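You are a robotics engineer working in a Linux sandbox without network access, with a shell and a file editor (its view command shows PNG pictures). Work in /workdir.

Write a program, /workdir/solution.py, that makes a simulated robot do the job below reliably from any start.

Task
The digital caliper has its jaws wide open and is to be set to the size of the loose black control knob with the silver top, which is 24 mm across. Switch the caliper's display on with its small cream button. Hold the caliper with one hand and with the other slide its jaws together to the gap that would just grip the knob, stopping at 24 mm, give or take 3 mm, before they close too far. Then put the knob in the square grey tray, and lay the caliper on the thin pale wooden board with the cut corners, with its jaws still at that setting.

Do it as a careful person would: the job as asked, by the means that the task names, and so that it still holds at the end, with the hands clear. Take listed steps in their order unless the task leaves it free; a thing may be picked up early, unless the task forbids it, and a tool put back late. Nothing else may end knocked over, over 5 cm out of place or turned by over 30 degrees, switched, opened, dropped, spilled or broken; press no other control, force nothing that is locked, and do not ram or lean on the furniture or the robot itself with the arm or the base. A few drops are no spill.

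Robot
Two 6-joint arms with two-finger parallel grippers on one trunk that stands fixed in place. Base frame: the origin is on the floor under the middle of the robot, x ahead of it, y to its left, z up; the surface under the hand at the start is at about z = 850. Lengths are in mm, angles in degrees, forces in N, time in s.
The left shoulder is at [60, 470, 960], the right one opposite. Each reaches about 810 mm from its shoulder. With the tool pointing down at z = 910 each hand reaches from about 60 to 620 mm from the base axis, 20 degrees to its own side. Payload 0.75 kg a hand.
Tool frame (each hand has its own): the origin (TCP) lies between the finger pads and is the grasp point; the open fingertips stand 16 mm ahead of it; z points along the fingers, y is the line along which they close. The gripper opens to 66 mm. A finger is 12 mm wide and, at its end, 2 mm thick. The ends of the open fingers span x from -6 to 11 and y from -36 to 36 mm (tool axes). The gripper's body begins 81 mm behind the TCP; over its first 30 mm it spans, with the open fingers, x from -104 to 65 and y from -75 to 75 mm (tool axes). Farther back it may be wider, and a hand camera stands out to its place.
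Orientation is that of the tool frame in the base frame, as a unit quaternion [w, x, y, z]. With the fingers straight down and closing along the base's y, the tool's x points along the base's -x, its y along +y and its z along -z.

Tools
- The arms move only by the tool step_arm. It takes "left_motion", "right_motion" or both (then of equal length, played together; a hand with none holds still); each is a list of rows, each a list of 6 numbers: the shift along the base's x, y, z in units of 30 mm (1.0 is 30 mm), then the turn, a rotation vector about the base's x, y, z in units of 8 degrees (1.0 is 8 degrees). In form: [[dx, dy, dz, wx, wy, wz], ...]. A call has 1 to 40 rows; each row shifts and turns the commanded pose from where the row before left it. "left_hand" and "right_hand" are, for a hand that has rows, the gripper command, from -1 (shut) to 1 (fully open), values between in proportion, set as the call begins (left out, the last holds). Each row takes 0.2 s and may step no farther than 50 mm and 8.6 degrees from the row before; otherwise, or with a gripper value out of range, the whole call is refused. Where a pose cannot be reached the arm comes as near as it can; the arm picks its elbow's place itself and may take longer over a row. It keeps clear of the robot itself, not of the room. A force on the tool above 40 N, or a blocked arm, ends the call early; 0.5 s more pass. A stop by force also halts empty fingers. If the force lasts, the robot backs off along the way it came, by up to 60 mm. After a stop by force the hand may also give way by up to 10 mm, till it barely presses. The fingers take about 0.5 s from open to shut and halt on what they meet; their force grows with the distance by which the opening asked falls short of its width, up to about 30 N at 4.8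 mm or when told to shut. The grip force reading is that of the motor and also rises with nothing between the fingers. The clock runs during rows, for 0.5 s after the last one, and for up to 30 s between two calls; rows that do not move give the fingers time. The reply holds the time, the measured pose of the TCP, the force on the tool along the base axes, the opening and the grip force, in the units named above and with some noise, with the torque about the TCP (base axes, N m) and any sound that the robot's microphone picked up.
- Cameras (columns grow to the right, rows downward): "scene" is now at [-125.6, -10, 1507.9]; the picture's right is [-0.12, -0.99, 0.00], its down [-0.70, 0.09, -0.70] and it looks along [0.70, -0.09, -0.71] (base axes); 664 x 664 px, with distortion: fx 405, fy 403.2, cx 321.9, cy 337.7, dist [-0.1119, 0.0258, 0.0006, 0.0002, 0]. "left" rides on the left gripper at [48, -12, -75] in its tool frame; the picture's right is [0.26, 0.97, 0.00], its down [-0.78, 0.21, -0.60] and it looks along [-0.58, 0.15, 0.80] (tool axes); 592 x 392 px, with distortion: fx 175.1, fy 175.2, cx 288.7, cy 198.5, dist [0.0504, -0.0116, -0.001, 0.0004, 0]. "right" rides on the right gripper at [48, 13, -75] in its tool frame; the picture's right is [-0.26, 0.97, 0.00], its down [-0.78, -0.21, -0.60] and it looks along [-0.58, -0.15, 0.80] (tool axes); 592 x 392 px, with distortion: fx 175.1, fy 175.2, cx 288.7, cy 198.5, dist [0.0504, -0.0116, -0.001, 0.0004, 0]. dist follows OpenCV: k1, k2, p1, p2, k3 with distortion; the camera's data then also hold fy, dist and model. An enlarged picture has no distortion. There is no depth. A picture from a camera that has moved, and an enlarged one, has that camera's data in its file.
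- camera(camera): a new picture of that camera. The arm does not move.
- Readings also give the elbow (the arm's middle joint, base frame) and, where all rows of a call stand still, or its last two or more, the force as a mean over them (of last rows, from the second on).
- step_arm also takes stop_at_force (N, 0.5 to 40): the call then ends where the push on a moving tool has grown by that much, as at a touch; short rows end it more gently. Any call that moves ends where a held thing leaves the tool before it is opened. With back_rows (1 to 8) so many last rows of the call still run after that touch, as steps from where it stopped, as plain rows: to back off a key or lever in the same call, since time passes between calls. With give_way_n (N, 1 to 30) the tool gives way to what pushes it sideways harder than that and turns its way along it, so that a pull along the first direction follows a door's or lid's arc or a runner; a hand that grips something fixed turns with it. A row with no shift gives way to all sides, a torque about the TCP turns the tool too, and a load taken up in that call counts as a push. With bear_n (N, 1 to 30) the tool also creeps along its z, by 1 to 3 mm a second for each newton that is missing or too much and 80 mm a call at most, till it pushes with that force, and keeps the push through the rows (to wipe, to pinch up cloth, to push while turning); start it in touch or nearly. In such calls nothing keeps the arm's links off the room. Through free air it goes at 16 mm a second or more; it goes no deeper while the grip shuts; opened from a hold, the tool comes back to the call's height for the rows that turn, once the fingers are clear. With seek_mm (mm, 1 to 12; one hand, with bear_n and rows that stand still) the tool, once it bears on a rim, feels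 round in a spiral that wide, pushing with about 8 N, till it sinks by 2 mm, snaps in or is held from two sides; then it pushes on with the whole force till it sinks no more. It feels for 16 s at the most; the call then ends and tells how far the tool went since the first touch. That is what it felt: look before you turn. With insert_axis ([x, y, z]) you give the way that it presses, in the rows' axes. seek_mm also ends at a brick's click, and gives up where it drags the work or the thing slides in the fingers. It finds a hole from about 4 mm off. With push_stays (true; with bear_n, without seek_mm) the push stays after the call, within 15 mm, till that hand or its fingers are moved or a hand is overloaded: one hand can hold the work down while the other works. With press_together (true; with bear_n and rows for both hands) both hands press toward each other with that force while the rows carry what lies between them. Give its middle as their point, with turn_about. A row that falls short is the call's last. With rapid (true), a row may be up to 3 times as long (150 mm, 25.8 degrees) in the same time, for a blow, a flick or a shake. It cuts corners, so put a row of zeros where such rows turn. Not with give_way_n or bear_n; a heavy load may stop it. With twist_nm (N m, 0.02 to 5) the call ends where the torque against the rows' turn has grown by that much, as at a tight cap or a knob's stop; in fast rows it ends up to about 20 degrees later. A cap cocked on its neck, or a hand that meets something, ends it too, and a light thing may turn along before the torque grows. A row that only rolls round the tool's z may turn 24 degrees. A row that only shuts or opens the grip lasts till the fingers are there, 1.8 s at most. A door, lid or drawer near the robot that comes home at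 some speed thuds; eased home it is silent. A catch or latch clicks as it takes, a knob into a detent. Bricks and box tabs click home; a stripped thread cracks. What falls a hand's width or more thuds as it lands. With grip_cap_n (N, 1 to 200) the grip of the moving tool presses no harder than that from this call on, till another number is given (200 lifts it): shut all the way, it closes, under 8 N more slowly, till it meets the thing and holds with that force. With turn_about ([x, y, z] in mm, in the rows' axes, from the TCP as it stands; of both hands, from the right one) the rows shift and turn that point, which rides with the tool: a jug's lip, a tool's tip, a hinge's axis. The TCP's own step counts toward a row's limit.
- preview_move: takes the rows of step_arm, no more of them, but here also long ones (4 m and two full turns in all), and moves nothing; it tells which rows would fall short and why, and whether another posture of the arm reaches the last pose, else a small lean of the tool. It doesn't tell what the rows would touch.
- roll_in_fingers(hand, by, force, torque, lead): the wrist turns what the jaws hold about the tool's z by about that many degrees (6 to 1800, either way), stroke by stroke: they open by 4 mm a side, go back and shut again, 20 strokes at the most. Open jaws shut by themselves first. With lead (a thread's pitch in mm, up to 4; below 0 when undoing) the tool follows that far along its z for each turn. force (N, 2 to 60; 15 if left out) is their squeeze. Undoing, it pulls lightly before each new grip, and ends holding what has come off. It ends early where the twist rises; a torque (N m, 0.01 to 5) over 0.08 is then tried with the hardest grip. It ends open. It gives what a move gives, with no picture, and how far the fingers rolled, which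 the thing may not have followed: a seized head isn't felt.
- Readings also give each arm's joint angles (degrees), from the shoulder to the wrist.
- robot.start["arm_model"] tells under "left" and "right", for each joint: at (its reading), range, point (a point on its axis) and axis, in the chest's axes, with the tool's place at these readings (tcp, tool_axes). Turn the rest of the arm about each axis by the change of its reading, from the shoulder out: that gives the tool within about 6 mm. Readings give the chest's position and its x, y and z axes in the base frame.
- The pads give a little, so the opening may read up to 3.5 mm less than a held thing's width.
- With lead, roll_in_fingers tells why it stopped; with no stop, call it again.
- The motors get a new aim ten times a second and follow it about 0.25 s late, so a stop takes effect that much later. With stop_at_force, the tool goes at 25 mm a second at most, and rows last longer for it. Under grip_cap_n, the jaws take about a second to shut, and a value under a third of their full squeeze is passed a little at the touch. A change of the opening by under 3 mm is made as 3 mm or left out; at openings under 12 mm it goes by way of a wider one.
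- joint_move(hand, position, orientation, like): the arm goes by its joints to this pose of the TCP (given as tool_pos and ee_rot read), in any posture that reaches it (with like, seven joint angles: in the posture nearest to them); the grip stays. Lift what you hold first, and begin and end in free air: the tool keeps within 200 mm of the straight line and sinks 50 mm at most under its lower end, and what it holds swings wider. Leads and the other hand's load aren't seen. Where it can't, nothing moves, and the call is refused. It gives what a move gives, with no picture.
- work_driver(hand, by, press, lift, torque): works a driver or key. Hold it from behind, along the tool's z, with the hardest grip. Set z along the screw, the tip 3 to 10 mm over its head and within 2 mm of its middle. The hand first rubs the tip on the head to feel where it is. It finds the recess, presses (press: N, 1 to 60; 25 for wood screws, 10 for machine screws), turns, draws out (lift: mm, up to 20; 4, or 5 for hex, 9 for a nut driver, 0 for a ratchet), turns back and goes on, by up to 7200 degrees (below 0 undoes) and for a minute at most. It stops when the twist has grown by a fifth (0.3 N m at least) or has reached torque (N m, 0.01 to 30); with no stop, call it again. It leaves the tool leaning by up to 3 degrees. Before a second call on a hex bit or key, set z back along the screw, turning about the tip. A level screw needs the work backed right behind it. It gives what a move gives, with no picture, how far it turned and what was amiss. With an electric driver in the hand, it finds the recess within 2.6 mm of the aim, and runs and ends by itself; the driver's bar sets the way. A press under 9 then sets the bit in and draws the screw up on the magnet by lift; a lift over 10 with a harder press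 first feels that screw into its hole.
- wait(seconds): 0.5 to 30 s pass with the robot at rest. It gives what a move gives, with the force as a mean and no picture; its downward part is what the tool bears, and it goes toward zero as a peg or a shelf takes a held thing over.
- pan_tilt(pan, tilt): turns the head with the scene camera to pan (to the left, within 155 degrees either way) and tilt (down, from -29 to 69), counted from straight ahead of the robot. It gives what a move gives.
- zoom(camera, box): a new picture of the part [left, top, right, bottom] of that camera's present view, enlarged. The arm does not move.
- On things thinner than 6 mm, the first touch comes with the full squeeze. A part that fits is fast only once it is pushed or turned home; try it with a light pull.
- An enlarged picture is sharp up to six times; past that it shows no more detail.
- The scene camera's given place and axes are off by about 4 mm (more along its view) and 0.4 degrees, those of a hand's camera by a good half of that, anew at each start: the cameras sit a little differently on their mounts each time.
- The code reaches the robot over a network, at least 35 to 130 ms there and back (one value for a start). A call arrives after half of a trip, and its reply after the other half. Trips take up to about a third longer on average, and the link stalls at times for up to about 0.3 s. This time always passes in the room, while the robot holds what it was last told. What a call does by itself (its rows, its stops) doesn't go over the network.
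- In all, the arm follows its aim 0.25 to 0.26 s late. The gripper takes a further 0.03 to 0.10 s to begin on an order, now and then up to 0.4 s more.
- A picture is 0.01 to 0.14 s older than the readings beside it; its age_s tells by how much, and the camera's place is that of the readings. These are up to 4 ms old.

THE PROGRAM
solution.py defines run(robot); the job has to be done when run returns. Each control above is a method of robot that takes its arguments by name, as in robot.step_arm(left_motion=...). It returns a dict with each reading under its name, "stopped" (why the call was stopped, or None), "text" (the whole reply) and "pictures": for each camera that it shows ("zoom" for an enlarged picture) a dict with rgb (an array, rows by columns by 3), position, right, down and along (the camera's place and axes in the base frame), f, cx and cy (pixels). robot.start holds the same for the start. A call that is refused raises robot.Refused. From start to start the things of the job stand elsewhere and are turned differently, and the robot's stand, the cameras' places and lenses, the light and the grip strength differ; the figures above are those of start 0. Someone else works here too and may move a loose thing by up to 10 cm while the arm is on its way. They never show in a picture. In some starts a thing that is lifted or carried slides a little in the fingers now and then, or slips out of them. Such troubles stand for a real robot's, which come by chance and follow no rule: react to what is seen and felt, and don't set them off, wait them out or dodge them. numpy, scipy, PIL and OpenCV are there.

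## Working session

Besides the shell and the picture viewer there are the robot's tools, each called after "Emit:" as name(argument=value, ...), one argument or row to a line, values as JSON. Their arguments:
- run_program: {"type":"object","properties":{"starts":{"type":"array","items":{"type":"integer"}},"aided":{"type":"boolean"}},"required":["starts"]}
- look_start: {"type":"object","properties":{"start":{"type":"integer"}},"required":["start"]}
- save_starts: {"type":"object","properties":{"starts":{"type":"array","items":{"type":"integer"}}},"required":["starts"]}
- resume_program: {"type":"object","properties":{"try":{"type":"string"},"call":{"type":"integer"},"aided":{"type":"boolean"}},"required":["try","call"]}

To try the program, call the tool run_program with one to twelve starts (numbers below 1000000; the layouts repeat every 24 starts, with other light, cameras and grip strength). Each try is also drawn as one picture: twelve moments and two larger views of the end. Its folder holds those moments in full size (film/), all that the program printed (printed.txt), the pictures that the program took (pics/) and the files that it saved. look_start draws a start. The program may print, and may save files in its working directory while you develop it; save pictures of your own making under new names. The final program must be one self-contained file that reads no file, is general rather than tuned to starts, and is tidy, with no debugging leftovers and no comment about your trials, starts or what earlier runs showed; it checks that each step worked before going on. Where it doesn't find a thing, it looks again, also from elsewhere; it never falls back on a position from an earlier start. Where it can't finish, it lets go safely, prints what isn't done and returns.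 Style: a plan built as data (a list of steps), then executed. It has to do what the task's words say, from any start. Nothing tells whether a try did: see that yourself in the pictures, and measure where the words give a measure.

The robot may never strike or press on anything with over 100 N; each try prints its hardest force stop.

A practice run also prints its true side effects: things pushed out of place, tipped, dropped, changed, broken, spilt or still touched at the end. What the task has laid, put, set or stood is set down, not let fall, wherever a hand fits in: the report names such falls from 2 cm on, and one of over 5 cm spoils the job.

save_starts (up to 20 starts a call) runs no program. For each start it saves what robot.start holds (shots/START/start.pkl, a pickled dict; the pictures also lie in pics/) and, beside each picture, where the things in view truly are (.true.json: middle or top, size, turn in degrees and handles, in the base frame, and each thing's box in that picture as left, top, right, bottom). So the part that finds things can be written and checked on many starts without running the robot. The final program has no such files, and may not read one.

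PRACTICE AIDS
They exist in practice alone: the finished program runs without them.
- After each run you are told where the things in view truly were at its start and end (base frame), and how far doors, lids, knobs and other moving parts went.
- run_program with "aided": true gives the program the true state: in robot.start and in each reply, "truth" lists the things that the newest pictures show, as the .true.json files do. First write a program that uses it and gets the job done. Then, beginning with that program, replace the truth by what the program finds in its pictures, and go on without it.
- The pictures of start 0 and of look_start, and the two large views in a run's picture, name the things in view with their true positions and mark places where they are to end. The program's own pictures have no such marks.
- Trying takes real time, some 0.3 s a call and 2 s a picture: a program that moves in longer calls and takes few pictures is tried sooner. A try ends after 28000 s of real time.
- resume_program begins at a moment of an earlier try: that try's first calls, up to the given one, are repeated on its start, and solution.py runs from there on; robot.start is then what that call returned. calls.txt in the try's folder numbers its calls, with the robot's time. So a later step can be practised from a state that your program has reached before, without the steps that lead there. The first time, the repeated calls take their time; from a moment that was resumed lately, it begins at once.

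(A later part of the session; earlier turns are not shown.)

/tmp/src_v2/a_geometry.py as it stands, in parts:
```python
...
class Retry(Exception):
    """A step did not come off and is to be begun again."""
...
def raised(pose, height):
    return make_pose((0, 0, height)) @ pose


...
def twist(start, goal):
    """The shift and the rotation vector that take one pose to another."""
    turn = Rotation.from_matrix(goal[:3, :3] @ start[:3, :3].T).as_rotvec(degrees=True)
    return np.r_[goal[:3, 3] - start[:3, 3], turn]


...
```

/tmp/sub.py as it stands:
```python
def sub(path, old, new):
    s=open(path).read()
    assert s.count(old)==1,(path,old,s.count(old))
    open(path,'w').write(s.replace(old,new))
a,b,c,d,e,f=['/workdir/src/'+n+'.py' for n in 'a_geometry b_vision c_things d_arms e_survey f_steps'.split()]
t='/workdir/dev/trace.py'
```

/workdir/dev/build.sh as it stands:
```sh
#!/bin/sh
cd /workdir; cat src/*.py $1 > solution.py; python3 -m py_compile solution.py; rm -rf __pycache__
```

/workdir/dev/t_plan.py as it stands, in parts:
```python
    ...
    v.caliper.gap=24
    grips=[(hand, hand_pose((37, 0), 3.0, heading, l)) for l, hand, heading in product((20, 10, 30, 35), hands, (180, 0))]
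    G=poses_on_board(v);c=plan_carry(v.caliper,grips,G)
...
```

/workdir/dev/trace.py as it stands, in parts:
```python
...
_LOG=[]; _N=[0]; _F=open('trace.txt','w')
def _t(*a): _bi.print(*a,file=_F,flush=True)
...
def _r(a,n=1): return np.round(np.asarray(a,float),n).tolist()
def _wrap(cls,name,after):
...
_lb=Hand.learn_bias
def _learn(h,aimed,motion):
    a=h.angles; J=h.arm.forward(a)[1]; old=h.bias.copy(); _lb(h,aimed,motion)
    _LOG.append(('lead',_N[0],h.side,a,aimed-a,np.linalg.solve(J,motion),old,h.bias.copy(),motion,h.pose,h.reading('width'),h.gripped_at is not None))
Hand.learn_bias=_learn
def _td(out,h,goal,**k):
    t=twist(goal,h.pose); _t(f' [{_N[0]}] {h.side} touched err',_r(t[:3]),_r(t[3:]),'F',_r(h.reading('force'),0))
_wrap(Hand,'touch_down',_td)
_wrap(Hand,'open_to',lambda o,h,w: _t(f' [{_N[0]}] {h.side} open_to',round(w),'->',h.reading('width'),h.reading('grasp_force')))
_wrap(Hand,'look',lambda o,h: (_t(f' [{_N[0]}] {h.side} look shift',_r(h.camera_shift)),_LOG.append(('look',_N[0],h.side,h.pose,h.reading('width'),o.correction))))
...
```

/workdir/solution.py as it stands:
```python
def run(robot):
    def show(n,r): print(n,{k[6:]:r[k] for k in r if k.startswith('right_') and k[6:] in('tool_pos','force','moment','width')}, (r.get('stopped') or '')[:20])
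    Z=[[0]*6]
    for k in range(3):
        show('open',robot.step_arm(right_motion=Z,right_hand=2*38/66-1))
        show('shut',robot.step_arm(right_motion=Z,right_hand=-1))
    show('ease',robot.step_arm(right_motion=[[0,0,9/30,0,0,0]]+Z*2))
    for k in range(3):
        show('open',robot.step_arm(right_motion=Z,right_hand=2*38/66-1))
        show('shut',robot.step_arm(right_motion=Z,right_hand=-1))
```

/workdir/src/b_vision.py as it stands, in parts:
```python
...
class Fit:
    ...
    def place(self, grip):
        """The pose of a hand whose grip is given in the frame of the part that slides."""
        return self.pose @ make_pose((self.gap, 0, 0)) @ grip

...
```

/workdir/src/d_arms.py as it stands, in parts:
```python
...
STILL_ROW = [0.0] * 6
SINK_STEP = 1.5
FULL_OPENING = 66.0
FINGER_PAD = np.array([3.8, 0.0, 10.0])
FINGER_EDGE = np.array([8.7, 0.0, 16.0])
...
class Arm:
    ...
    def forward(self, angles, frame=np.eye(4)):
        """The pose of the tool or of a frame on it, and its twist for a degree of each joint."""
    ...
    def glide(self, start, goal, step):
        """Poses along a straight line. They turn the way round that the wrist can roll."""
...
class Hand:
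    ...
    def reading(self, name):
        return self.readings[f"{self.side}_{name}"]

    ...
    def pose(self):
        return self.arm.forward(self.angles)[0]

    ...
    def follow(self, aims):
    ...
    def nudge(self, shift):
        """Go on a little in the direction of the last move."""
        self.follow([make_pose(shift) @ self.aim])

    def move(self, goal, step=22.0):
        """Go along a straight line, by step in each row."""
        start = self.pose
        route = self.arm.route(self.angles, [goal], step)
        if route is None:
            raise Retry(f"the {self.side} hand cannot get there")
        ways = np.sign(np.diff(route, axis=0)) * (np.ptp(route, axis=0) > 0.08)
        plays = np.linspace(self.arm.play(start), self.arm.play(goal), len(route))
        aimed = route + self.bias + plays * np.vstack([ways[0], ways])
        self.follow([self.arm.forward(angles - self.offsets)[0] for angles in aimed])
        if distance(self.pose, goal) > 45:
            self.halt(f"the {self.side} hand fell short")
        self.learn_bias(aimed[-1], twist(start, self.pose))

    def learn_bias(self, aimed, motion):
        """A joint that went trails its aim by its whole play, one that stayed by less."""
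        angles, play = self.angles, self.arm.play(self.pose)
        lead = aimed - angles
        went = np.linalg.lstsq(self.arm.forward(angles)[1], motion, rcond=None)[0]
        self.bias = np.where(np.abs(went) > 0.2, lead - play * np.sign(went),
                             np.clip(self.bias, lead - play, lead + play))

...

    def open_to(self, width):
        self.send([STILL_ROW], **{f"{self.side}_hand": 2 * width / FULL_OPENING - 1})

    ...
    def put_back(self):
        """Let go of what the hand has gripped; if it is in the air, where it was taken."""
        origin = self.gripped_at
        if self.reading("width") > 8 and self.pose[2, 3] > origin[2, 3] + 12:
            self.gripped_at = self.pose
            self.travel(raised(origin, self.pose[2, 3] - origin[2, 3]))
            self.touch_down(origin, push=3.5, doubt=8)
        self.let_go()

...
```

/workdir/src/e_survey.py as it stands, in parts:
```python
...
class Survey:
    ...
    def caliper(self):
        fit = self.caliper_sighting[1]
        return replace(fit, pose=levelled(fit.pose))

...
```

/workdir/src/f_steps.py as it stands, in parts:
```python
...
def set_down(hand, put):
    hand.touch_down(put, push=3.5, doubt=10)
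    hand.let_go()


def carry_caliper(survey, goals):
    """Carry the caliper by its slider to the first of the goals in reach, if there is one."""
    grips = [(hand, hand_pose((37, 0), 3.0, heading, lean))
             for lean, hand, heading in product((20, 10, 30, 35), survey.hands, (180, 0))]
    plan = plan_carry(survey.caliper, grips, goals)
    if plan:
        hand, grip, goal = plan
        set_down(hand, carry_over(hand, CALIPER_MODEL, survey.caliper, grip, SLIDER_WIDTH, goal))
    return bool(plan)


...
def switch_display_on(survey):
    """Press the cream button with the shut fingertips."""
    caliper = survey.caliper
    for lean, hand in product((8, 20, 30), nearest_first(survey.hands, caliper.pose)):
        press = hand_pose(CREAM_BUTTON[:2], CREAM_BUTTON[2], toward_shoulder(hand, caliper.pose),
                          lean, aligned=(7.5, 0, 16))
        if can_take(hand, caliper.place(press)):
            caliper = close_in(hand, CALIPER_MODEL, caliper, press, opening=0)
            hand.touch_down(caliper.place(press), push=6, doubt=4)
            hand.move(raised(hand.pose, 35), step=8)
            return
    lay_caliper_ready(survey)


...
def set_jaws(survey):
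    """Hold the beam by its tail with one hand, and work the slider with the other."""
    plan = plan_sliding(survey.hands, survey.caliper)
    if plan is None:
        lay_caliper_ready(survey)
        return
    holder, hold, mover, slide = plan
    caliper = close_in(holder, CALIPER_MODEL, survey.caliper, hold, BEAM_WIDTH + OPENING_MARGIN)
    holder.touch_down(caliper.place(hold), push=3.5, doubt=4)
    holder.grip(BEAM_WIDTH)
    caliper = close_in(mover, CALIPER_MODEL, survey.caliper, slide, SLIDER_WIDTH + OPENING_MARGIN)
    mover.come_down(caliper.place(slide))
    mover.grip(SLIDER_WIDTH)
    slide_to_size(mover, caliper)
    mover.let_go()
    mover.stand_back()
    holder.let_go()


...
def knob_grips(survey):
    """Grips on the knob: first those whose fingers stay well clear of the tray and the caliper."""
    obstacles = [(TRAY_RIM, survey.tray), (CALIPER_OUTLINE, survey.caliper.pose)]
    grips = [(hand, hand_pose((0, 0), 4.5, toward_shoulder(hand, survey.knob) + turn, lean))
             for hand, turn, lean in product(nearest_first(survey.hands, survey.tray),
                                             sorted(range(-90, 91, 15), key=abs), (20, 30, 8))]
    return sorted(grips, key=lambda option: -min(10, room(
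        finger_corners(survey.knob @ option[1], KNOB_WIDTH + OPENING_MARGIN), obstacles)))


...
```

```bash
cd /workdir; python3 - <<'E'
exec(open('/tmp/sub.py').read())
s=open(d).read()
i=s.index('    def learn_bias('); j=s.index('    def open_to(')
s=s[:i]+'''    def learn_bias(self, aimed, ways, went):
        """A joint that went its way trails its aim by its whole play, any other by less."""
        lead, play = aimed - self.angles, self.arm.play(self.pose)
        self.bias = np.where(went * ways > 0.2, lead - play * ways,
                             np.clip(self.bias, lead - play, lead + play))

    def travel(self, goal):
        """Go slowly and in short legs, which keeps the tool close to its line."""
        for stop in self.arm.glide(self.pose, goal, 90):
            self.move(stop, step=12)

    def sink(self, goal):
        """Aim a little lower, and sideways toward the upright line through a goal."""
        self.nudge((*0.7 * twist(self.pose, goal)[:2], -SINK_STEP))

    def descend(self, goal, above, below, push):
        """Go down from above a pose to below it, in small steps that don't swing about the way.
        Ends early, and says so, if the tool bears on something with that push."""
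        self.move(raised(goal, min(self.pose[2, 3] - goal[2, 3] - 4, above)), step=6)
        friction = max(self.reading("force")[2], SINKING_FRICTION)
        for _ in range(40):
            height = self.pose[2, 3]
            if height < goal[2, 3] - below + SINK_STEP / 2:
                break
            self.sink(goal)
            if self.reading("force")[2] > friction + push and height - self.pose[2, 3] < 1:
                return True
        return False

    def come_down(self, goal):
        self.descend(goal, above=6, below=0, push=5)
        if self.pose[2, 3] > goal[2, 3] + 4:
            raise Retry(f"something is in the {self.side} hand's way")

    def touch_down(self, goal, doubt, push=3.5):
        """Go down to a pose whose height is in doubt, until the tool bears on something."""
        if not self.descend(goal, above=doubt + 3, below=doubt + 8, push=push):
            raise Retry(f"the {self.side} hand felt nothing under it")

    def ease_off(self):
        """Stay in place without pressing."""
        self.follow([self.arm.forward(self.angles + self.bias - self.offsets)[0]])

'''+s[j:]
open(d,'w').write(s)
sub(d,'self.learn_bias(aimed[-1], twist(start, self.pose))','self.learn_bias(aimed[-1], ways[-1], self.angles - route[0])')
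sub(d,'''        start = self.pose
        route = self.arm.route(self.angles, [goal], step)''','''        route = self.arm.route(self.angles, [goal], step)''')
sub(d,'np.linspace(self.arm.play(start),','np.linspace(self.arm.play(self.pose),')
sub(d,'SINK_STEP = 1.5\n','SINK_STEP = 1.5\nSINKING_FRICTION = 5.0  # N that the joints\' friction adds to the force read on the way down\n')
sub(d,'self.touch_down(origin, push=3.5, doubt=8)','self.touch_down(origin, doubt=8)')
sub(f,'hand.touch_down(put, push=3.5, doubt=10)','hand.touch_down(put, doubt=10)')
sub(f,'hand.touch_down(caliper.place(press), push=6, doubt=4)','hand.touch_down(caliper.place(press), doubt=4, push=5)')
sub(f,'''    holder.touch_down(caliper.place(hold), push=3.5, doubt=4)
''','''    holder.touch_down(caliper.place(hold), doubt=4)
    holder.ease_off()
''')
sub(f,'product((8, 20, 30), nearest_first','product((25, 35, 10), nearest_first')
sub(f,'product((20, 10, 30, 35), survey.hands','product((30, 20, 10, 35), survey.hands')
sub(f,'(20, 30, 8))]','(30, 20, 8))]')
s=open(t).read()
i=s.index('def _learn('); j=s.index('Hand.learn_bias=_learn')
s=s[:i]+'''def _learn(h,aimed,ways,went):
    a=h.angles; old=h.bias.copy(); _lb(h,aimed,ways,went)
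    _LOG.append(('lead',_N[0],h.side,a,aimed-a,went,old,h.bias.copy(),ways,h.pose,h.reading('width'),h.gripped_at is not None))
'''+s[j:]
s=s.replace("_wrap(Hand,'touch_down',_td)","_wrap(Hand,'touch_down',_td)\n_wrap(Hand,'ease_off',lambda o,h: _t('   eased',_r(h.pose[:3,3]),_r(h.reading('force'),0)))")
s=s.replace("h.reading('width'),h.reading('grasp_force')))","h.reading('width'),h.reading('grasp_force'),_r(h.pose[:3,3]),_r(h.reading('force'),0)))")
open(t,'w').write(s)
E
awk '/^Next: lay/{p=1} p' runs/015_start21/trace.txt | cut -c1-140 | grep -v sink | head -60; sed -i 's/for l, hand, heading in product((20, 10, 30, 35)/for l, hand, heading in product((30, 20, 10, 35)/' dev/t_plan.py; python3 dev/t_plan.py
```

```text
Next: lay the caliper on the board.
 [121] left move [416.0, 127.0, 961.0] hd 91 err [-5.0, 3.2, -14.2] [1.2, 1.8, -0.1] F [-17.0, 11.0, -4.0] w 66.0
 [122] left move [416.0, 127.0, 916.0] hd 91 err [0.2, 1.0, 2.1] [0.0, -0.2, -0.1] F [3.0, -1.0, 6.0] w 66.0
 [123] left look shift [2.7, 0.9, -0.9]
    sight caliper moved [0.8, -0.7, 0.5] tilt [-0.3, 0.5] yaw -88.3 z 0.5 gap 23.8 214 0.8
    offsets [0.5, 0.8, -1.1, -2.2, 0.0, -0.0] left [0.6, -0.1, 0.0, -0.0, 0.2, -0.1]
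 [124] left open_to 50 -> 50.1 0.1
 [125] left move [417.0, 127.0, 890.0] hd 91 err [0.3, 0.3, -0.6] [0.0, 0.1, -0.2] F [4.0, -3.0, 7.0] w 50.1
 [126] left look shift [2.7, 0.9, -0.9]
    sight caliper moved [-0.7, 0.4, -0.2] tilt [-0.1, -1.0] yaw -88.4 z -0.2 gap 23.7 230 0.85
 [127] left move [416.0, 128.0, 877.0] hd 91 err [0.1, 0.5, -0.9] [0.1, 0.1, -0.2] F [2.0, -1.0, 6.0] w 50.1
 [132] left open_to 0 -> 27.9 33.4
 [133] left move [416.0, 128.0, 907.0] hd 91 err [0.4, -0.3, -0.9] [0.1, -0.2, 0.5] F [-2.0, 1.0, -11.0] w 27.9
 [134] left move [385.0, 91.0, 908.0] hd 91 err [-2.0, -0.6, -0.3] [-0.1, 0.2, -0.2] F [-6.0, 7.0, 1.0] w 27.9
 [135] left move [352.0, 54.0, 909.0] hd 90 err [-0.4, 0.5, 0.0] [-0.1, 0.1, -0.2] F [-11.0, 14.0, -2.0] w 27.9
 [136] left move [352.0, 54.0, 884.0] hd 90 err [0.5, -1.0, 2.0] [-0.1, 0.1, -0.1] F [2.0, -3.0, 6.0] w 27.9
 [148] left touched err [0.0, -1.3, -1.8] [-0.4, 0.0, -0.1] F [4.0, -5.0, 9.0]
 [149] left open_to 46 -> 45.9 0.0
 [150] left move [352.0, 53.0, 904.0] hd 89 err [0.9, -0.4, 0.5] [-0.0, -0.2, 0.0] F [-2.0, 1.0, -10.0] w 45.9
 [151] left move [353.0, 53.0, 955.0] hd 89 err [1.9, -1.0, 0.2] [0.1, -0.1, 0.5] F [-1.0, 1.0, -10.0] w 45.9
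 [152] left move [304.0, 442.0, 1061.0] hd 180 err [1.8, -0.4, 6.3] [-0.5, -2.2, -0.1] F [2.0, 1.0, -10.0] w 45.9
 [153] left open_to 66 -> 66.0 0.1
    rating caliper 0.56 [352.0, 90.0]
 [155] found caliper [352.2, 90.0] -90 scene
    gauge 45.0 -> 25.0
    display 0.54 gap 25.08 support 0.91 z 0.3 tilt [0.3, 0.6]
    rating tray 0.97 [552.0, 182.0]
 [156] found tray [552.4, 182.0] 112 scene
    rating knob 0.76 [558.0, 181.0]
 [157] found knob [558.1, 181.2] 0 scene
    rating board 0.62 [392.0, -246.0]
 [158] found board [392.2, -246.0] -100 scene
Next: lay the caliper on the board.
 [159] right move [352.0, 54.0, 961.0] hd -90 err [-10.3, 1.2, -18.9] [-1.5, 1.6, 0.5] F [-15.0, -22.0, -6.0] w 66.0
 [160] right move [352.0, 54.0, 916.0] hd -90 err [-1.5, -0.5, -2.4] [-0.2, 0.2, 0.3] F [4.0, 7.0, 5.0] w 66.0
 [161] right look shift [-0.2, -2.6, 1.3]
    sight caliper moved [-2.0, -1.6, 0.3] tilt [0.4, 0.2] yaw -90.2 z 0.3 gap 24.9 174 0.94
    offsets [0.6, 0.7, -0.3, -2.7, -0.5, -1.3] left [-0.6, -1.1, -0.0, 0.3, -0.1, 0.0]
 [162] right open_to 50 -> 49.8 0.1
 [163] right move [351.0, 52.0, 890.0] hd -90 err [-0.0, 0.7, 4.0] [0.1, -0.2, 0.3] F [2.0, 5.0, 5.0] w 49.8
 [164] right look shift [-0.2, -2.6, 1.3]
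    sight caliper moved [-0.0, -0.5, 0.1] tilt [0.5, 0.0] yaw -90.3 z 0.1 gap 24.7 152 0.93
 [165] right move [351.0, 52.0, 877.0] hd -90 err [-0.1, -1.0, -0.3] [-0.1, -0.2, 0.0] F [2.0, 5.0, 5.0] w 49.8
 [168] right open_to 0 -> 27.9 32.6
 [169] right move [351.0, 51.0, 909.0] hd -90 err [1.6, 0.3, -2.0] [-0.0, -0.0, -0.4] F [0.0, -1.0, -9.0] w 27.9
 [170] right move [366.0, -16.0, 908.0] hd -93 err [-0.4, 0.6, 2.9] [0.1, -0.0, 0.3] F [14.0, 19.0, -1.0] w 27.9
 [171] right move [380.0, -84.0, 908.0] hd -95 err [1.9, -0.4, 2.8] [0.3, -0.2, 0.3] F [14.0, 14.0, -2.0] w 27.9
 [172] right move [393.0, -151.0, 909.0] hd -98 err [-0.2, -0.9, 2.1] [-0.2, -0.0, -0.3] F [13.0, 11.0, -4.0] w 27.9
 [173] right move [407.0, -218.0, 909.0] hd -100 err [0.3, 0.4, 1.9] [-0.1, -0.1, 0.0] F [13.0, 8.0, -5.0] w 27.9
 [174] right move [407.0, -218.0, 892.0] hd -100 err [-0.9, -1.5, -1.7] [0.1, 0.3, 0.2] F [2.0, 2.0, 6.0] w 27.9
 [184] right touched err [1.1, 1.5, -1.3] [0.3, 0.1, 0.2] F [5.0, 2.0, 12.0]
 [185] right open_to 46 -> 45.9 0.0
 [186] right move [407.0, -217.0, 911.0] hd -100 err [1.3, 0.4, 1.6] [0.1, -0.2, -0.4] F [0.0, -1.0, -9.0] w 45.9
 [187] right move [408.0, -217.0, 962.0] hd -100 err [0.7, -0.4, -0.5] [0.0, -0.3, -0.1] F [1.0, -1.0, -9.0] w 45.9
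 [188] right move [304.0, -442.0, 1061.0] hd 180 err [3.3, -1.4, 5.1] [0.3, -1.5, -0.1] F [2.0, 0.0, -8.0] w 45.9
 [189] right open_to 66 -> 66.0 0.0
    rating caliper 0.54 [418.0, -179.0]
 [191] found caliper [418.5, -179.2] -100 scene
    gauge 45.0 -> 25.5
    display 0.55 gap 25.24 support 0.91 z 1.9 tilt [0.3, 0.3]
left [  7. -21. 112.   0.  90.   7.] True
right [  7. -21. 112.   0.  90.   7.] True
0 slide right | knob ('left', 8, -15, 0, 13) | cal ('right', 30, 0, [0], 'askew', 45, 'swing', -26, 'over', 0, array([-8., -9.])) 1.1
1 slide right | knob ('left', 30, 0, 0, 13) | cal ('right', 30, 0, [0], 'askew', 45, 'swing', -36, 'over', 8, array([-17., -15.])) 1.0
2 slide right | knob ('left', 30, 15, 0, 15) | cal ('right', 30, 0, [0], 'askew', 0, 'swing', -31, 'over', 7, array([-9., -9.])) 1.0
3 slide right | knob ('left', 8, -30, 0, 12) | cal ('right', 30, 0, [0], 'askew', -30, 'swing', 44, 'over', 7, array([  4., -12.])) 0.9
4 slide right | knob ('left', 20, -30, 0, 12) | cal ('right', 30, 0, [0], 'askew', -30, 'swing', 27, 'over', -7, array([  3., -12.])) 1.1
5 slide right | knob ('left', 20, 0, 0, 11) | cal ('right', 30, 0, [0], 'askew', 45, 'swing', -35, 'over', 9, array([-9., -8.])) 1.1
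6 slide None | knob ('left', 30, 0, 0, 28) | cal ('right', 35, 180, [2], 'askew', -15, 'swing', 63, 'over', 4, array([12., 18.])) 1.4
7 slide right | knob ('left', 30, 0, 0, 24) | cal ('right', 30, 0, [0], 'askew', 0, 'swing', -4, 'over', -4, array([ -6., -11.])) 1.3
8 slide right | knob ('left', 30, 0, 0, 20) | cal ('right', 30, 0, [1], 'askew', -60, 'swing', 20, 'over', 4, array([  3., -12.])) 1.1
9 slide right | knob ('left', 30, 0, 0, 33) | cal ('right', 30, 0, [0], 'askew', 0, 'swing', -21, 'over', 1, array([ -7., -10.])) 1.0
10 slide right | knob ('left', 8, -30, 0, 10) | cal ('right', 20, 0, [0], 'askew', 45, 'swing', -37, 'over', 5, array([-16., -16.])) 1.0
11 slide right | knob ('left', 30, 60, 0, 15) | cal ('right', 30, 0, [0], 'askew', -15, 'swing', 31, 'over', -20, array([ -0., -12.])) 1.0
12 slide right | knob ('left', 30, 0, 0, 27) | cal ('right', 30, 0, [0], 'askew', 45, 'swing', -44, 'over', 10, array([-17., -14.])) 1.0
13 slide right | knob ('left', 8, -15, 0, 13) | cal ('right', 30, 0, [0], 'askew', -30, 'swing', 34, 'over', 5, array([  4., -12.])) 1.0
14 slide None | knob ('left', 30, 0, 0, 12) | cal ('right', 20, 0, [0], 'askew', 15, 'swing', -16, 'over', 4, array([-17., -14.])) 1.0
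15 slide right | knob ('left', 30, 0, 0, 33) | cal ('right', 30, 0, [0], 'askew', -30, 'swing', 12, 'over', -5, array([  1., -12.])) 1.1
16 slide right | knob ('left', 8, -30, 0, 14) | cal ('right', 30, 0, [0], 'askew', 15, 'swing', -50, 'over', 5, array([-14., -17.])) 1.0
17 slide right | knob ('left', 30, -45, 0, 12) | cal ('right', 30, 0, [0], 'askew', -45, 'swing', 38, 'over', 11, array([-2., -2.])) 1.0
18 slide right | knob ('left', 30, 0, 0, 44) | cal ('right', 30, 0, [0], 'askew', 0, 'swing', -17, 'over', -2, array([ -6., -11.])) 1.1
19 slide right | knob ('left', 20, 0, 0, 11) | cal ('right', 30, 0, [0], 'askew', 30, 'swing', -23, 'over', 0, array([ -7., -10.])) 1.0
20 slide right | knob ('left', 20, -15, 0, 11) | cal ('right', 30, 0, [0], 'askew', -45, 'swing', 41, 'over', 5, array([-2., -2.])) 1.1
21 slide right | knob ('left', 30, 0, 0, 41) | cal ('right', 30, 0, [0], 'askew', 0, 'swing', -11, 'over', -7, array([ -5., -11.])) 1.1
22 slide right | knob ('left', 20, 0, 0, 28) | cal ('right', 20, 0, [0], 'askew', 30, 'swing', -39, 'over', 8, array([-15., -16.])) 1.1
23 slide right | knob ('left', 8, -30, 0, 12) | cal ('right', 30, 0, [0], 'askew', 15, 'swing', -43, 'over', 3, array([-17., -14.])) 1.0
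```

```bash
cd /workdir; dev/build.sh dev/trace.py
```

```text
(no output)
```

Emit:
run_program(
  starts=[19,17,24,25,27,30,34,38],
  aided=true,
)

```text
start 19: the program ran to its end; ended at 311 s after 160 calls; force stops 0; side effects: none; picture: runs/018_start19/film.png
truly, at the start (base frame, mm): digital caliper middle [349.0, -67.0, 853.0], turned -90.0 degrees; caliper slider middle [360.0, -63.0, 857.0], slid to 70.0 (shut 0.0, open 149.0); spare control knob middle [462.0, 40.0, 857.0], turned 68.0 degrees; grey tray top [519.0, 138.0, 854.0], turned 178.0 degrees; maple cover blank middle [360.0, -321.0, 854.0], turned 37.0 degrees; grey tray middle [519.0, 138.0, 862.0], turned 178.0 degrees; soldering jig middle [540.0, -30.0, 864.0], turned -75.0 degrees; pot nut spanner middle [480.0, 275.0, 851.0], turned -88.0 degrees; white guitar pick middle [528.0, 245.0, 851.0], turned -86.0 degrees; orange guitar pick middle [528.0, 285.0, 851.0], turned -122.0 degrees; steel bridge plate middle [645.0, -40.0, 857.0], turned -98.0 degrees
truly, at the end (base frame, mm): caliper power button middle [369.0, -286.0, 872.0], slid to -0.0 (shut 0.0, open 1.0); digital caliper middle [347.0, -328.0, 861.0], turned -114.0 degrees; caliper slider middle [377.0, -288.0, 864.0], slid to 24.5 (shut 0.0, open 149.0); spare control knob middle [517.0, 137.0, 861.0], turned 64.0 degrees; grey tray top [519.0, 138.0, 854.0], turned 178.0 degrees; maple cover blank middle [360.0, -320.0, 854.0], turned 37.0 degrees; spare guitar neck middle [505.0, -503.0, 863.0], turned -90.0 degrees; brass wire brush middle [532.0, 469.0, 862.0], turned -98.0 degrees; pot nut spanner middle [480.0, 275.0, 851.0], turned -88.0 degrees; kitchen scale tare button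 middle [594.0, -475.0, 869.0], slid to -0.0 (shut 0.0, open 2.0); orange guitar pick middle [528.0, 285.0, 851.0], turned -122.0 degrees; yoghurt cup middle [584.0, 544.0, 877.0], turned -160.0 degrees; long fret stone middle [575.0, -585.0, 856.0], turned -86.0 degrees; white guitar pick middle [528.0, 245.0, 851.0], turned -86.0 degrees; plastic template middle [309.0, 610.0, 731.0], turned -90.0 degrees; green screwdriver middle [568.0, -745.0, 858.0], turned -85.0 degrees
truly, parts that move: caliper slider slides from 0 (shut) to 149 (open) mm: 70 at the start, 24.5 to 72.5 on the way, 24.5 at the end; bass volume knob turns from 0 (shut) to 300 (open) degrees: 200 at the start, 200 to 200 on the way, 200 at the end; caliper power button slides from 0 (shut) to 1 (open) mm: -0 at the start, -0 to 1 on the way, -0 at the end; bass boost knob turns from 0 (shut) to 300 (open) degrees: 20 at the start, 20 to 20 on the way, 20 at the end; amplifier volume knob turns from 0 (shut) to 300 (open) degrees: 0 at the start, 0 to 0 on the way, 0 at the end; kitchen scale tare button slides from 0 (shut) to 2 (open) mm: -0 at the start, -0 to -0 on the way, -0 at the end; filter pointer knob turns from 0 (shut) to 150 (open) degrees: 135 at the start, 135 to 135 on the way, 135 at the end
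[115] Beginning again: the caliper is not where it was.
[160] The job is done.
calls 160 real 447

start 17: the program ran to its end; ended at 406 s after 208 calls; force stops 0; side effects: none; picture: runs/018_start17/film.png
truly, at the start (base frame, mm): digital caliper middle [347.0, -24.0, 853.0], turned -90.0 degrees; caliper slider middle [359.0, -20.0, 857.0], slid to 70.0 (shut 0.0, open 149.0); spare control knob middle [446.0, 84.0, 857.0], turned -53.0 degrees; grey tray top [461.0, 188.0, 854.0], turned -124.0 degrees; maple cover blank middle [348.0, -283.0, 854.0], turned -7.0 degrees; grey tray middle [461.0, 188.0, 862.0], turned -124.0 degrees; soldering jig middle [540.0, 20.0, 864.0], turned -75.0 degrees; pot nut spanner middle [480.0, 325.0, 851.0], turned -88.0 degrees; white guitar pick middle [528.0, 295.0, 851.0], turned -86.0 degrees; orange guitar pick middle [528.0, 335.0, 851.0], turned -122.0 degrees
truly, at the end (base frame, mm): caliper power button middle [318.0, -250.0, 872.0], slid to -0.0 (shut 0.0, open 1.0); digital caliper middle [345.0, -289.0, 861.0], turned -52.0 degrees; caliper slider middle [324.0, -243.0, 864.0], slid to 24.6 (shut 0.0, open 149.0); spare control knob middle [462.0, 183.0, 861.0], turned -50.0 degrees; grey tray top [461.0, 188.0, 854.0], turned -124.0 degrees; maple cover blank middle [348.0, -283.0, 854.0], turned -7.0 degrees; spare guitar neck middle [505.0, -453.0, 863.0], turned -90.0 degrees; pot nut spanner middle [480.0, 325.0, 851.0], turned -88.0 degrees; brass wire brush middle [532.0, 519.0, 862.0], turned -98.0 degrees; orange guitar pick middle [528.0, 335.0, 851.0], turned -122.0 degrees; white guitar pick middle [528.0, 295.0, 851.0], turned -86.0 degrees; kitchen scale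 tare button middle [594.0, -425.0, 869.0], slid to -0.0 (shut 0.0, open 2.0); long fret stone middle [575.0, -535.0, 856.0], turned -86.0 degrees; grey tray middle [461.0, 188.0, 862.0], turned -124.0 degrees; yoghurt cup middle [584.0, 594.0, 877.0], turned -160.0 degrees; green screwdriver middle [568.0, -695.0, 858.0], turned -85.0 degrees
truly, parts that move: caliper slider slides from 0 (shut) to 149 (open) mm: 70 at the start, 24.6 to 70 on the way, 24.6 at the end; kitchen scale tare button slides from 0 (shut) to 2 (open) mm: -0 at the start, -0 to -0 on the way, -0 at the end; filter pointer knob turns from 0 (shut) to 150 (open) degrees: 135 at the start, 135 to 135 on the way, 135 at the end; caliper power button slides from 0 (shut) to 1 (open) mm: -0 at the start, -0 to 1 on the way, -0 at the end; amplifier volume knob turns from 0 (shut) to 300 (open) degrees: 0 at the start, 0 to 0 on the way, 0 at the end
[11] Beginning again: the caliper is not where it was.
[75] Beginning again: stopped in row 9 (right hand): the held thing left the tool; the commanded pose is now the measured one.
[208] The job is done.
calls 208 real 544

start 24: the program ran to its end; ended at 280 s after 149 calls; force stops 0; side effects: none; picture: runs/018_start24/film.png
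truly, at the start (base frame, mm): digital caliper middle [347.0, -24.0, 853.0], turned -90.0 degrees; caliper slider middle [359.0, -20.0, 857.0], slid to 70.0 (shut 0.0, open 149.0); spare control knob middle [450.0, 100.0, 857.0], turned -90.0 degrees; grey tray top [480.0, 200.0, 854.0], turned -90.0 degrees; maple cover blank middle [291.0, -307.0, 854.0], turned 19.0 degrees; grey tray middle [480.0, 200.0, 862.0], turned -90.0 degrees; soldering jig middle [540.0, 20.0, 864.0], turned -75.0 degrees; pot nut spanner middle [480.0, 325.0, 851.0], turned -88.0 degrees; white guitar pick middle [528.0, 295.0, 851.0], turned -86.0 degrees; orange guitar pick middle [528.0, 335.0, 851.0], turned -122.0 degrees
truly, at the end (base frame, mm): caliper power button middle [305.0, -272.0, 872.0], slid to -0.0 (shut 0.0, open 1.0); digital caliper middle [281.0, -313.0, 861.0], turned -118.0 degrees; caliper slider middle [314.0, -274.0, 864.0], slid to 24.0 (shut 0.0, open 149.0); spare control knob middle [479.0, 197.0, 861.0], turned -89.0 degrees; grey tray top [480.0, 200.0, 854.0], turned -90.0 degrees; maple cover blank middle [291.0, -307.0, 854.0], turned 19.0 degrees; spare guitar neck middle [505.0, -453.0, 863.0], turned -90.0 degrees; pot nut spanner middle [480.0, 325.0, 851.0], turned -88.0 degrees; brass wire brush middle [532.0, 519.0, 862.0], turned -98.0 degrees; orange guitar pick middle [528.0, 335.0, 851.0], turned -122.0 degrees; kitchen scale tare button middle [594.0, -425.0, 869.0], slid to -0.0 (shut 0.0, open 2.0); long fret stone middle [575.0, -535.0, 856.0], turned -86.0 degrees; white guitar pick middle [528.0, 295.0, 851.0], turned -86.0 degrees; grey tray middle [480.0, 200.0, 862.0], turned -90.0 degrees; yoghurt cup middle [584.0, 594.0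, 877.0], turned -160.0 degrees; green screwdriver middle [568.0, -695.0, 858.0], turned -85.0 degrees
truly, parts that move: caliper slider slides from 0 (shut) to 149 (open) mm: 70 at the start, 24 to 72.5 on the way, 24 at the end; kitchen scale tare button slides from 0 (shut) to 2 (open) mm: -0 at the start, -0 to -0 on the way, -0 at the end; caliper power button slides from 0 (shut) to 1 (open) mm: -0 at the start, -0 to 1 on the way, -0 at the end; amplifier volume knob turns from 0 (shut) to 300 (open) degrees: 0 at the start, 0 to 0 on the way, 0 at the end; filter pointer knob turns from 0 (shut) to 150 (open) degrees: 135 at the start, 135 to 135 on the way, 135 at the end
[149] The job is done.
calls 149 real 374

start 25: the program ran to its end; ended at 331 s after 185 calls; force stops 0; side effects: none; picture: runs/018_start25/film.png
truly, at the start (base frame, mm): digital caliper middle [331.0, -18.0, 853.0], turned -95.0 degrees; caliper slider middle [342.0, -15.0, 857.0], slid to 70.0 (shut 0.0, open 149.0); spare control knob middle [449.0, 92.0, 857.0], turned 19.0 degrees; grey tray top [552.0, 136.0, 854.0], turned -113.0 degrees; maple cover blank middle [357.0, -356.0, 854.0], turned 4.0 degrees; soldering jig middle [540.0, -30.0, 864.0], turned -75.0 degrees; grey tray middle [552.0, 136.0, 862.0], turned -113.0 degrees; pot nut spanner middle [480.0, 275.0, 851.0], turned -88.0 degrees; white guitar pick middle [528.0, 245.0, 851.0], turned -85.0 degrees; orange guitar pick middle [528.0, 285.0, 851.0], turned -121.0 degrees; steel bridge plate middle [645.0, -40.0, 857.0], turned -98.0 degrees
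truly, at the end (base frame, mm): caliper power button middle [372.0, -339.0, 872.0], slid to -0.0 (shut 0.0, open 1.0); digital caliper middle [339.0, -373.0, 861.0], turned -131.0 degrees; caliper slider middle [380.0, -343.0, 864.0], slid to 24.3 (shut 0.0, open 149.0); spare control knob middle [553.0, 137.0, 861.0], turned 25.0 degrees; grey tray top [553.0, 136.0, 854.0], turned -113.0 degrees; maple cover blank middle [357.0, -356.0, 854.0], turned 4.0 degrees; spare guitar neck middle [505.0, -503.0, 863.0], turned -90.0 degrees; brass wire brush middle [532.0, 469.0, 862.0], turned -97.0 degrees; pot nut spanner middle [480.0, 275.0, 851.0], turned -88.0 degrees; kitchen scale tare button middle [594.0, -475.0, 869.0], slid to -0.0 (shut 0.0, open 2.0); orange guitar pick middle [528.0, 285.0, 851.0], turned -121.0 degrees; yoghurt cup middle [584.0, 545.0, 877.0], turned -160.0 degrees; long fret stone middle [575.0, -585.0, 856.0], turned -86.0 degrees; white guitar pick middle [528.0, 245.0, 851.0], turned -85.0 degrees; plastic template middle [308.0, 610.0, 731.0], turned -90.0 degrees; white plastic strip middle [278.0, 686.0, 730.0], turned -90.0 degrees
truly, parts that move: caliper slider slides from 0 (shut) to 149 (open) mm: 70 at the start, 22.3 to 72.8 on the way, 24.3 at the end; kitchen scale tare button slides from 0 (shut) to 2 (open) mm: -0 at the start, -0 to -0 on the way, -0 at the end; caliper power button slides from 0 (shut) to 1 (open) mm: -0 at the start, -0 to 1 on the way, -0 at the end; amplifier volume knob turns from 0 (shut) to 300 (open) degrees: 0 at the start, 0 to 0 on the way, 0 at the end; filter pointer knob turns from 0 (shut) to 150 (open) degrees: 135 at the start, 135 to 135 on the way, 135 at the end
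[136] Beginning again: stopped in row 9 (right hand): the held thing left the tool; the commanded pose is now the measured one.
[185] The job is done.
calls 185 real 473

start 27: the program ran to its end; ended at 285 s after 150 calls; force stops 0; side effects: none; picture: runs/018_start27/film.png
truly, at the start (base frame, mm): digital caliper middle [341.0, -47.0, 853.0], turned -99.0 degrees; caliper slider middle [353.0, -45.0, 857.0], slid to 70.0 (shut 0.0, open 149.0); spare control knob middle [450.0, 50.0, 857.0], turned -90.0 degrees; grey tray top [475.0, 139.0, 854.0], turned -15.0 degrees; maple cover blank middle [264.0, -272.0, 854.0], turned 155.0 degrees; grey tray middle [475.0, 139.0, 862.0], turned -15.0 degrees; soldering jig middle [540.0, -30.0, 864.0], turned -75.0 degrees; pot nut spanner middle [480.0, 275.0, 851.0], turned -88.0 degrees; white guitar pick middle [528.0, 245.0, 851.0], turned -85.0 degrees; orange guitar pick middle [528.0, 285.0, 851.0], turned -121.0 degrees
truly, at the end (base frame, mm): caliper power button middle [246.0, -245.0, 872.0], slid to -0.0 (shut 0.0, open 1.0); digital caliper middle [272.0, -285.0, 861.0], turned -55.0 degrees; caliper slider middle [252.0, -239.0, 864.0], slid to 23.9 (shut 0.0, open 149.0); spare control knob middle [476.0, 140.0, 861.0], turned -87.0 degrees; grey tray top [475.0, 139.0, 854.0], turned -15.0 degrees; maple cover blank middle [267.0, -269.0, 854.0], turned 155.0 degrees; spare guitar neck middle [505.0, -503.0, 863.0], turned -90.0 degrees; brass wire brush middle [532.0, 469.0, 862.0], turned -97.0 degrees; pot nut spanner middle [480.0, 275.0, 851.0], turned -88.0 degrees; kitchen scale tare button middle [594.0, -475.0, 869.0], slid to -0.0 (shut 0.0,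 open 2.0); orange guitar pick middle [528.0, 285.0, 851.0], turned -121.0 degrees; yoghurt cup middle [584.0, 545.0, 877.0], turned -160.0 degrees; long fret stone middle [575.0, -585.0, 856.0], turned -86.0 degrees; plastic template middle [308.0, 610.0, 731.0], turned -90.0 degrees; white guitar pick middle [528.0, 245.0, 851.0], turned -85.0 degrees; grey tray middle [475.0, 139.0, 862.0], turned -15.0 degrees
truly, parts that move: caliper slider slides from 0 (shut) to 149 (open) mm: 70 at the start, 23.9 to 72.5 on the way, 23.9 at the end; filter pointer knob turns from 0 (shut) to 150 (open) degrees: 135 at the start, 135 to 135 on the way, 135 at the end; bass tone knob turns from 0 (shut) to 300 (open) degrees: 250 at the start, 250 to 250 on the way, 250 at the end; kitchen scale tare button slides from 0 (shut) to 2 (open) mm: -0 at the start, -0 to -0 on the way, -0 at the end; caliper power button slides from 0 (shut) to 1 (open) mm: -0 at the start, -0 to 1 on the way, -0 at the end; amplifier volume knob turns from 0 (shut) to 300 (open) degrees: 0 at the start, 0 to 0 on the way, 0 at the end
[150] The job is done.
calls 150 real 375

start 30: the program ran to its end; ended at 353 s after 196 calls; force stops 0; side effects: none; picture: runs/018_start30/film.png
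truly, at the start (base frame, mm): digital caliper middle [363.0, 74.0, 853.0], turned 1.0 degrees; caliper slider middle [359.0, 85.0, 857.0], slid to 70.0 (shut 0.0, open 149.0); spare control knob middle [450.0, 140.0, 857.0], turned 152.0 degrees; grey tray top [506.0, 245.0, 854.0], turned 156.0 degrees; maple cover blank middle [372.0, -290.0, 854.0], turned -101.0 degrees; grey tray middle [506.0, 245.0, 862.0], turned 156.0 degrees; pot nut spanner middle [480.0, 375.0, 851.0], turned -88.0 degrees; soldering jig middle [540.0, 70.0, 864.0], turned -75.0 degrees; white guitar pick middle [528.0, 345.0, 851.0], turned -85.0 degrees; orange guitar pick middle [528.0, 385.0, 851.0], turned -121.0 degrees
truly, at the end (base frame, mm): caliper power button middle [377.0, -250.0, 872.0], slid to -0.0 (shut 0.0, open 1.0); digital caliper middle [365.0, -296.0, 861.0], turned -102.0 degrees; caliper slider middle [386.0, -250.0, 864.0], slid to 23.9 (shut 0.0, open 149.0); spare control knob middle [511.0, 244.0, 861.0], turned 156.0 degrees; grey tray top [506.0, 244.0, 854.0], turned 155.0 degrees; maple cover blank middle [372.0, -290.0, 854.0], turned -101.0 degrees; spare guitar neck middle [505.0, -403.0, 863.0], turned -90.0 degrees; pot nut spanner middle [480.0, 375.0, 851.0], turned -88.0 degrees; orange guitar pick middle [528.0, 385.0, 851.0], turned -121.0 degrees; white guitar pick middle [528.0, 345.0, 851.0], turned -85.0 degrees; brass wire brush middle [532.0, 569.0, 862.0], turned -97.0 degrees; long fret stone middle [575.0, -485.0, 856.0], turned -86.0 degrees; kitchen scale tare button middle [594.0, -375.0, 869.0], slid to -0.0 (shut 0.0, open 2.0); grey tray middle [506.0, 244.0, 862.0], turned 155.0 degrees; green screwdriver middle [568.0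, -645.0, 858.0], turned -85.0 degrees; orange screwdriver middle [613.0, -635.0, 858.0], turned -85.0 degrees
truly, parts that move: caliper slider slides from 0 (shut) to 149 (open) mm: 70 at the start, 23.9 to 72.9 on the way, 23.9 at the end; filter pointer knob turns from 0 (shut) to 150 (open) degrees: 135 at the start, 135 to 135 on the way, 135 at the end; amplifier volume knob turns from 0 (shut) to 300 (open) degrees: 0 at the start, 0 to 0 on the way, 0 at the end; kitchen scale tare button slides from 0 (shut) to 2 (open) mm: -0 at the start, -0 to -0 on the way, -0 at the end; caliper power button slides from 0 (shut) to 1 (open) mm: -0 at the start, -0 to 1 on the way, -0 at the end; amplifier power switch turns from -22 (shut) to 22 (open) degrees: -22 at the start, -22 to -22 on the way, -22 at the end
[196] The job is done.
calls 196 real 480

start 34: the program ran to its end; ended at 325 s after 175 calls; force stops 0; side effects: none; picture: runs/018_start34/film.png
truly, at the start (base frame, mm): digital caliper middle [348.0, 26.0, 853.0], turned -90.0 degrees; caliper slider middle [359.0, 30.0, 857.0], slid to 70.0 (shut 0.0, open 149.0); spare control knob middle [450.0, 150.0, 857.0], turned -90.0 degrees; grey tray top [475.0, 244.0, 854.0], turned 156.0 degrees; maple cover blank middle [341.0, -201.0, 854.0], turned 8.0 degrees; grey tray middle [475.0, 244.0, 862.0], turned 156.0 degrees; pot nut spanner middle [480.0, 375.0, 851.0], turned -88.0 degrees; soldering jig middle [540.0, 70.0, 864.0], turned -75.0 degrees; white guitar pick middle [528.0, 345.0, 851.0], turned -85.0 degrees; orange guitar pick middle [528.0, 385.0, 851.0], turned -121.0 degrees
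truly, at the end (base frame, mm): caliper power button middle [353.0, -182.0, 872.0], slid to -0.0 (shut 0.0, open 1.0); digital caliper middle [322.0, -218.0, 861.0], turned -128.0 degrees; caliper slider middle [361.0, -185.0, 864.0], slid to 24.2 (shut 0.0, open 149.0); spare control knob middle [483.0, 243.0, 861.0], turned -90.0 degrees; grey tray top [476.0, 244.0, 854.0], turned 156.0 degrees; maple cover blank middle [343.0, -202.0, 854.0], turned 8.0 degrees; pot nut spanner middle [480.0, 375.0, 851.0], turned -88.0 degrees; spare guitar neck middle [505.0, -403.0, 863.0], turned -90.0 degrees; orange guitar pick middle [528.0, 385.0, 851.0], turned -121.0 degrees; white guitar pick middle [528.0, 345.0, 851.0], turned -85.0 degrees; brass wire brush middle [532.0, 569.0, 862.0], turned -97.0 degrees; grey tray middle [476.0, 244.0, 862.0], turned 156.0 degrees; long fret stone middle [575.0, -485.0, 856.0], turned -86.0 degrees; kitchen scale tare button middle [594.0, -375.0, 869.0], slid to -0.0 (shut 0.0, open 2.0); green screwdriver middle [568.0, -645.0, 858.0], turned -85.0 degrees; orange screwdriver middle [613.0, -635.0, 858.0], turned -85.0 degrees
truly, parts that move: caliper slider slides from 0 (shut) to 149 (open) mm: 70 at the start, 23.7 to 71.3 on the way, 24.2 at the end; filter pointer knob turns from 0 (shut) to 150 (open) degrees: 135 at the start, 135 to 135 on the way, 135 at the end; amplifier volume knob turns from 0 (shut) to 300 (open) degrees: 0 at the start, 0 to 0 on the way, 0 at the end; kitchen scale tare button slides from 0 (shut) to 2 (open) mm: -0 at the start, -0 to -0 on the way, -0 at the end; caliper power button slides from 0 (shut) to 1 (open) mm: -0 at the start, -0 to 1 on the way, -0 at the end
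[123] Beginning again: stopped in row 11 (right hand): the held thing left the tool; the commanded pose is now the measured one.
[175] The job is done.
calls 175 real 464

start 38: the program ran to its end; ended at 356 s after 189 calls; force stops 0; side effects: none; picture: runs/018_start38/film.png
truly, at the start (base frame, mm): digital caliper middle [389.0, -23.0, 853.0], turned -118.0 degrees; caliper slider middle [400.0, -25.0, 857.0], slid to 70.0 (shut 0.0, open 149.0); spare control knob middle [504.0, 108.0, 857.0], turned -160.0 degrees; grey tray top [587.0, 148.0, 854.0], turned -88.0 degrees; maple cover blank middle [347.0, -283.0, 854.0], turned -149.0 degrees; soldering jig middle [590.0, 20.0, 864.0], turned -75.0 degrees; grey tray middle [587.0, 148.0, 862.0], turned -88.0 degrees; pot nut spanner middle [530.0, 325.0, 851.0], turned -88.0 degrees; white guitar pick middle [578.0, 295.0, 851.0], turned -86.0 degrees
truly, at the end (base frame, mm): caliper power button middle [360.0, -263.0, 872.0], slid to -0.0 (shut 0.0, open 1.0); digital caliper middle [326.0, -295.0, 861.0], turned -134.0 degrees; caliper slider middle [368.0, -268.0, 864.0], slid to 24.5 (shut 0.0, open 149.0); spare control knob middle [588.0, 147.0, 861.0], turned -152.0 degrees; grey tray top [587.0, 148.0, 854.0], turned -88.0 degrees; maple cover blank middle [347.0, -283.0, 854.0], turned -149.0 degrees; spare guitar neck middle [555.0, -453.0, 863.0], turned -90.0 degrees; pot nut spanner middle [530.0, 325.0, 851.0], turned -88.0 degrees; brass wire brush middle [582.0, 519.0, 862.0], turned -98.0 degrees; orange guitar pick middle [578.0, 335.0, 851.0], turned -122.0 degrees; white guitar pick middle [578.0, 295.0, 851.0], turned -86.0 degrees; long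 fret stone middle [625.0, -535.0, 856.0], turned -86.0 degrees; kitchen scale tare button middle [644.0, -425.0, 869.0], slid to -0.0 (shut 0.0, open 2.0); plastic template middle [359.0, 660.0, 731.0], turned -90.0 degrees; yoghurt cup middle [634.0, 594.0, 877.0], turned -160.0 degrees; green screwdriver middle [618.0, -695.0, 858.0], turned -85.0 degrees
truly, parts that move: caliper slider slides from 0 (shut) to 149 (open) mm: 70 at the start, 24.5 to 72.5 on the way, 24.5 at the end; filter pointer knob turns from 0 (shut) to 150 (open) degrees: 135 at the start, 135 to 135 on the way, 135 at the end; caliper power button slides from 0 (shut) to 1 (open) mm: -0 at the start, -0 to 1 on the way, -0 at the end; amplifier volume knob turns from 0 (shut) to 300 (open) degrees: 0 at the start, 0 to 0 on the way, 0 at the end; kitchen scale tare button slides from 0 (shut) to 2 (open) mm: -0 at the start, -0 to -0 on the way, -0 at the end
[189] The job is done.
calls 189 real 479
```

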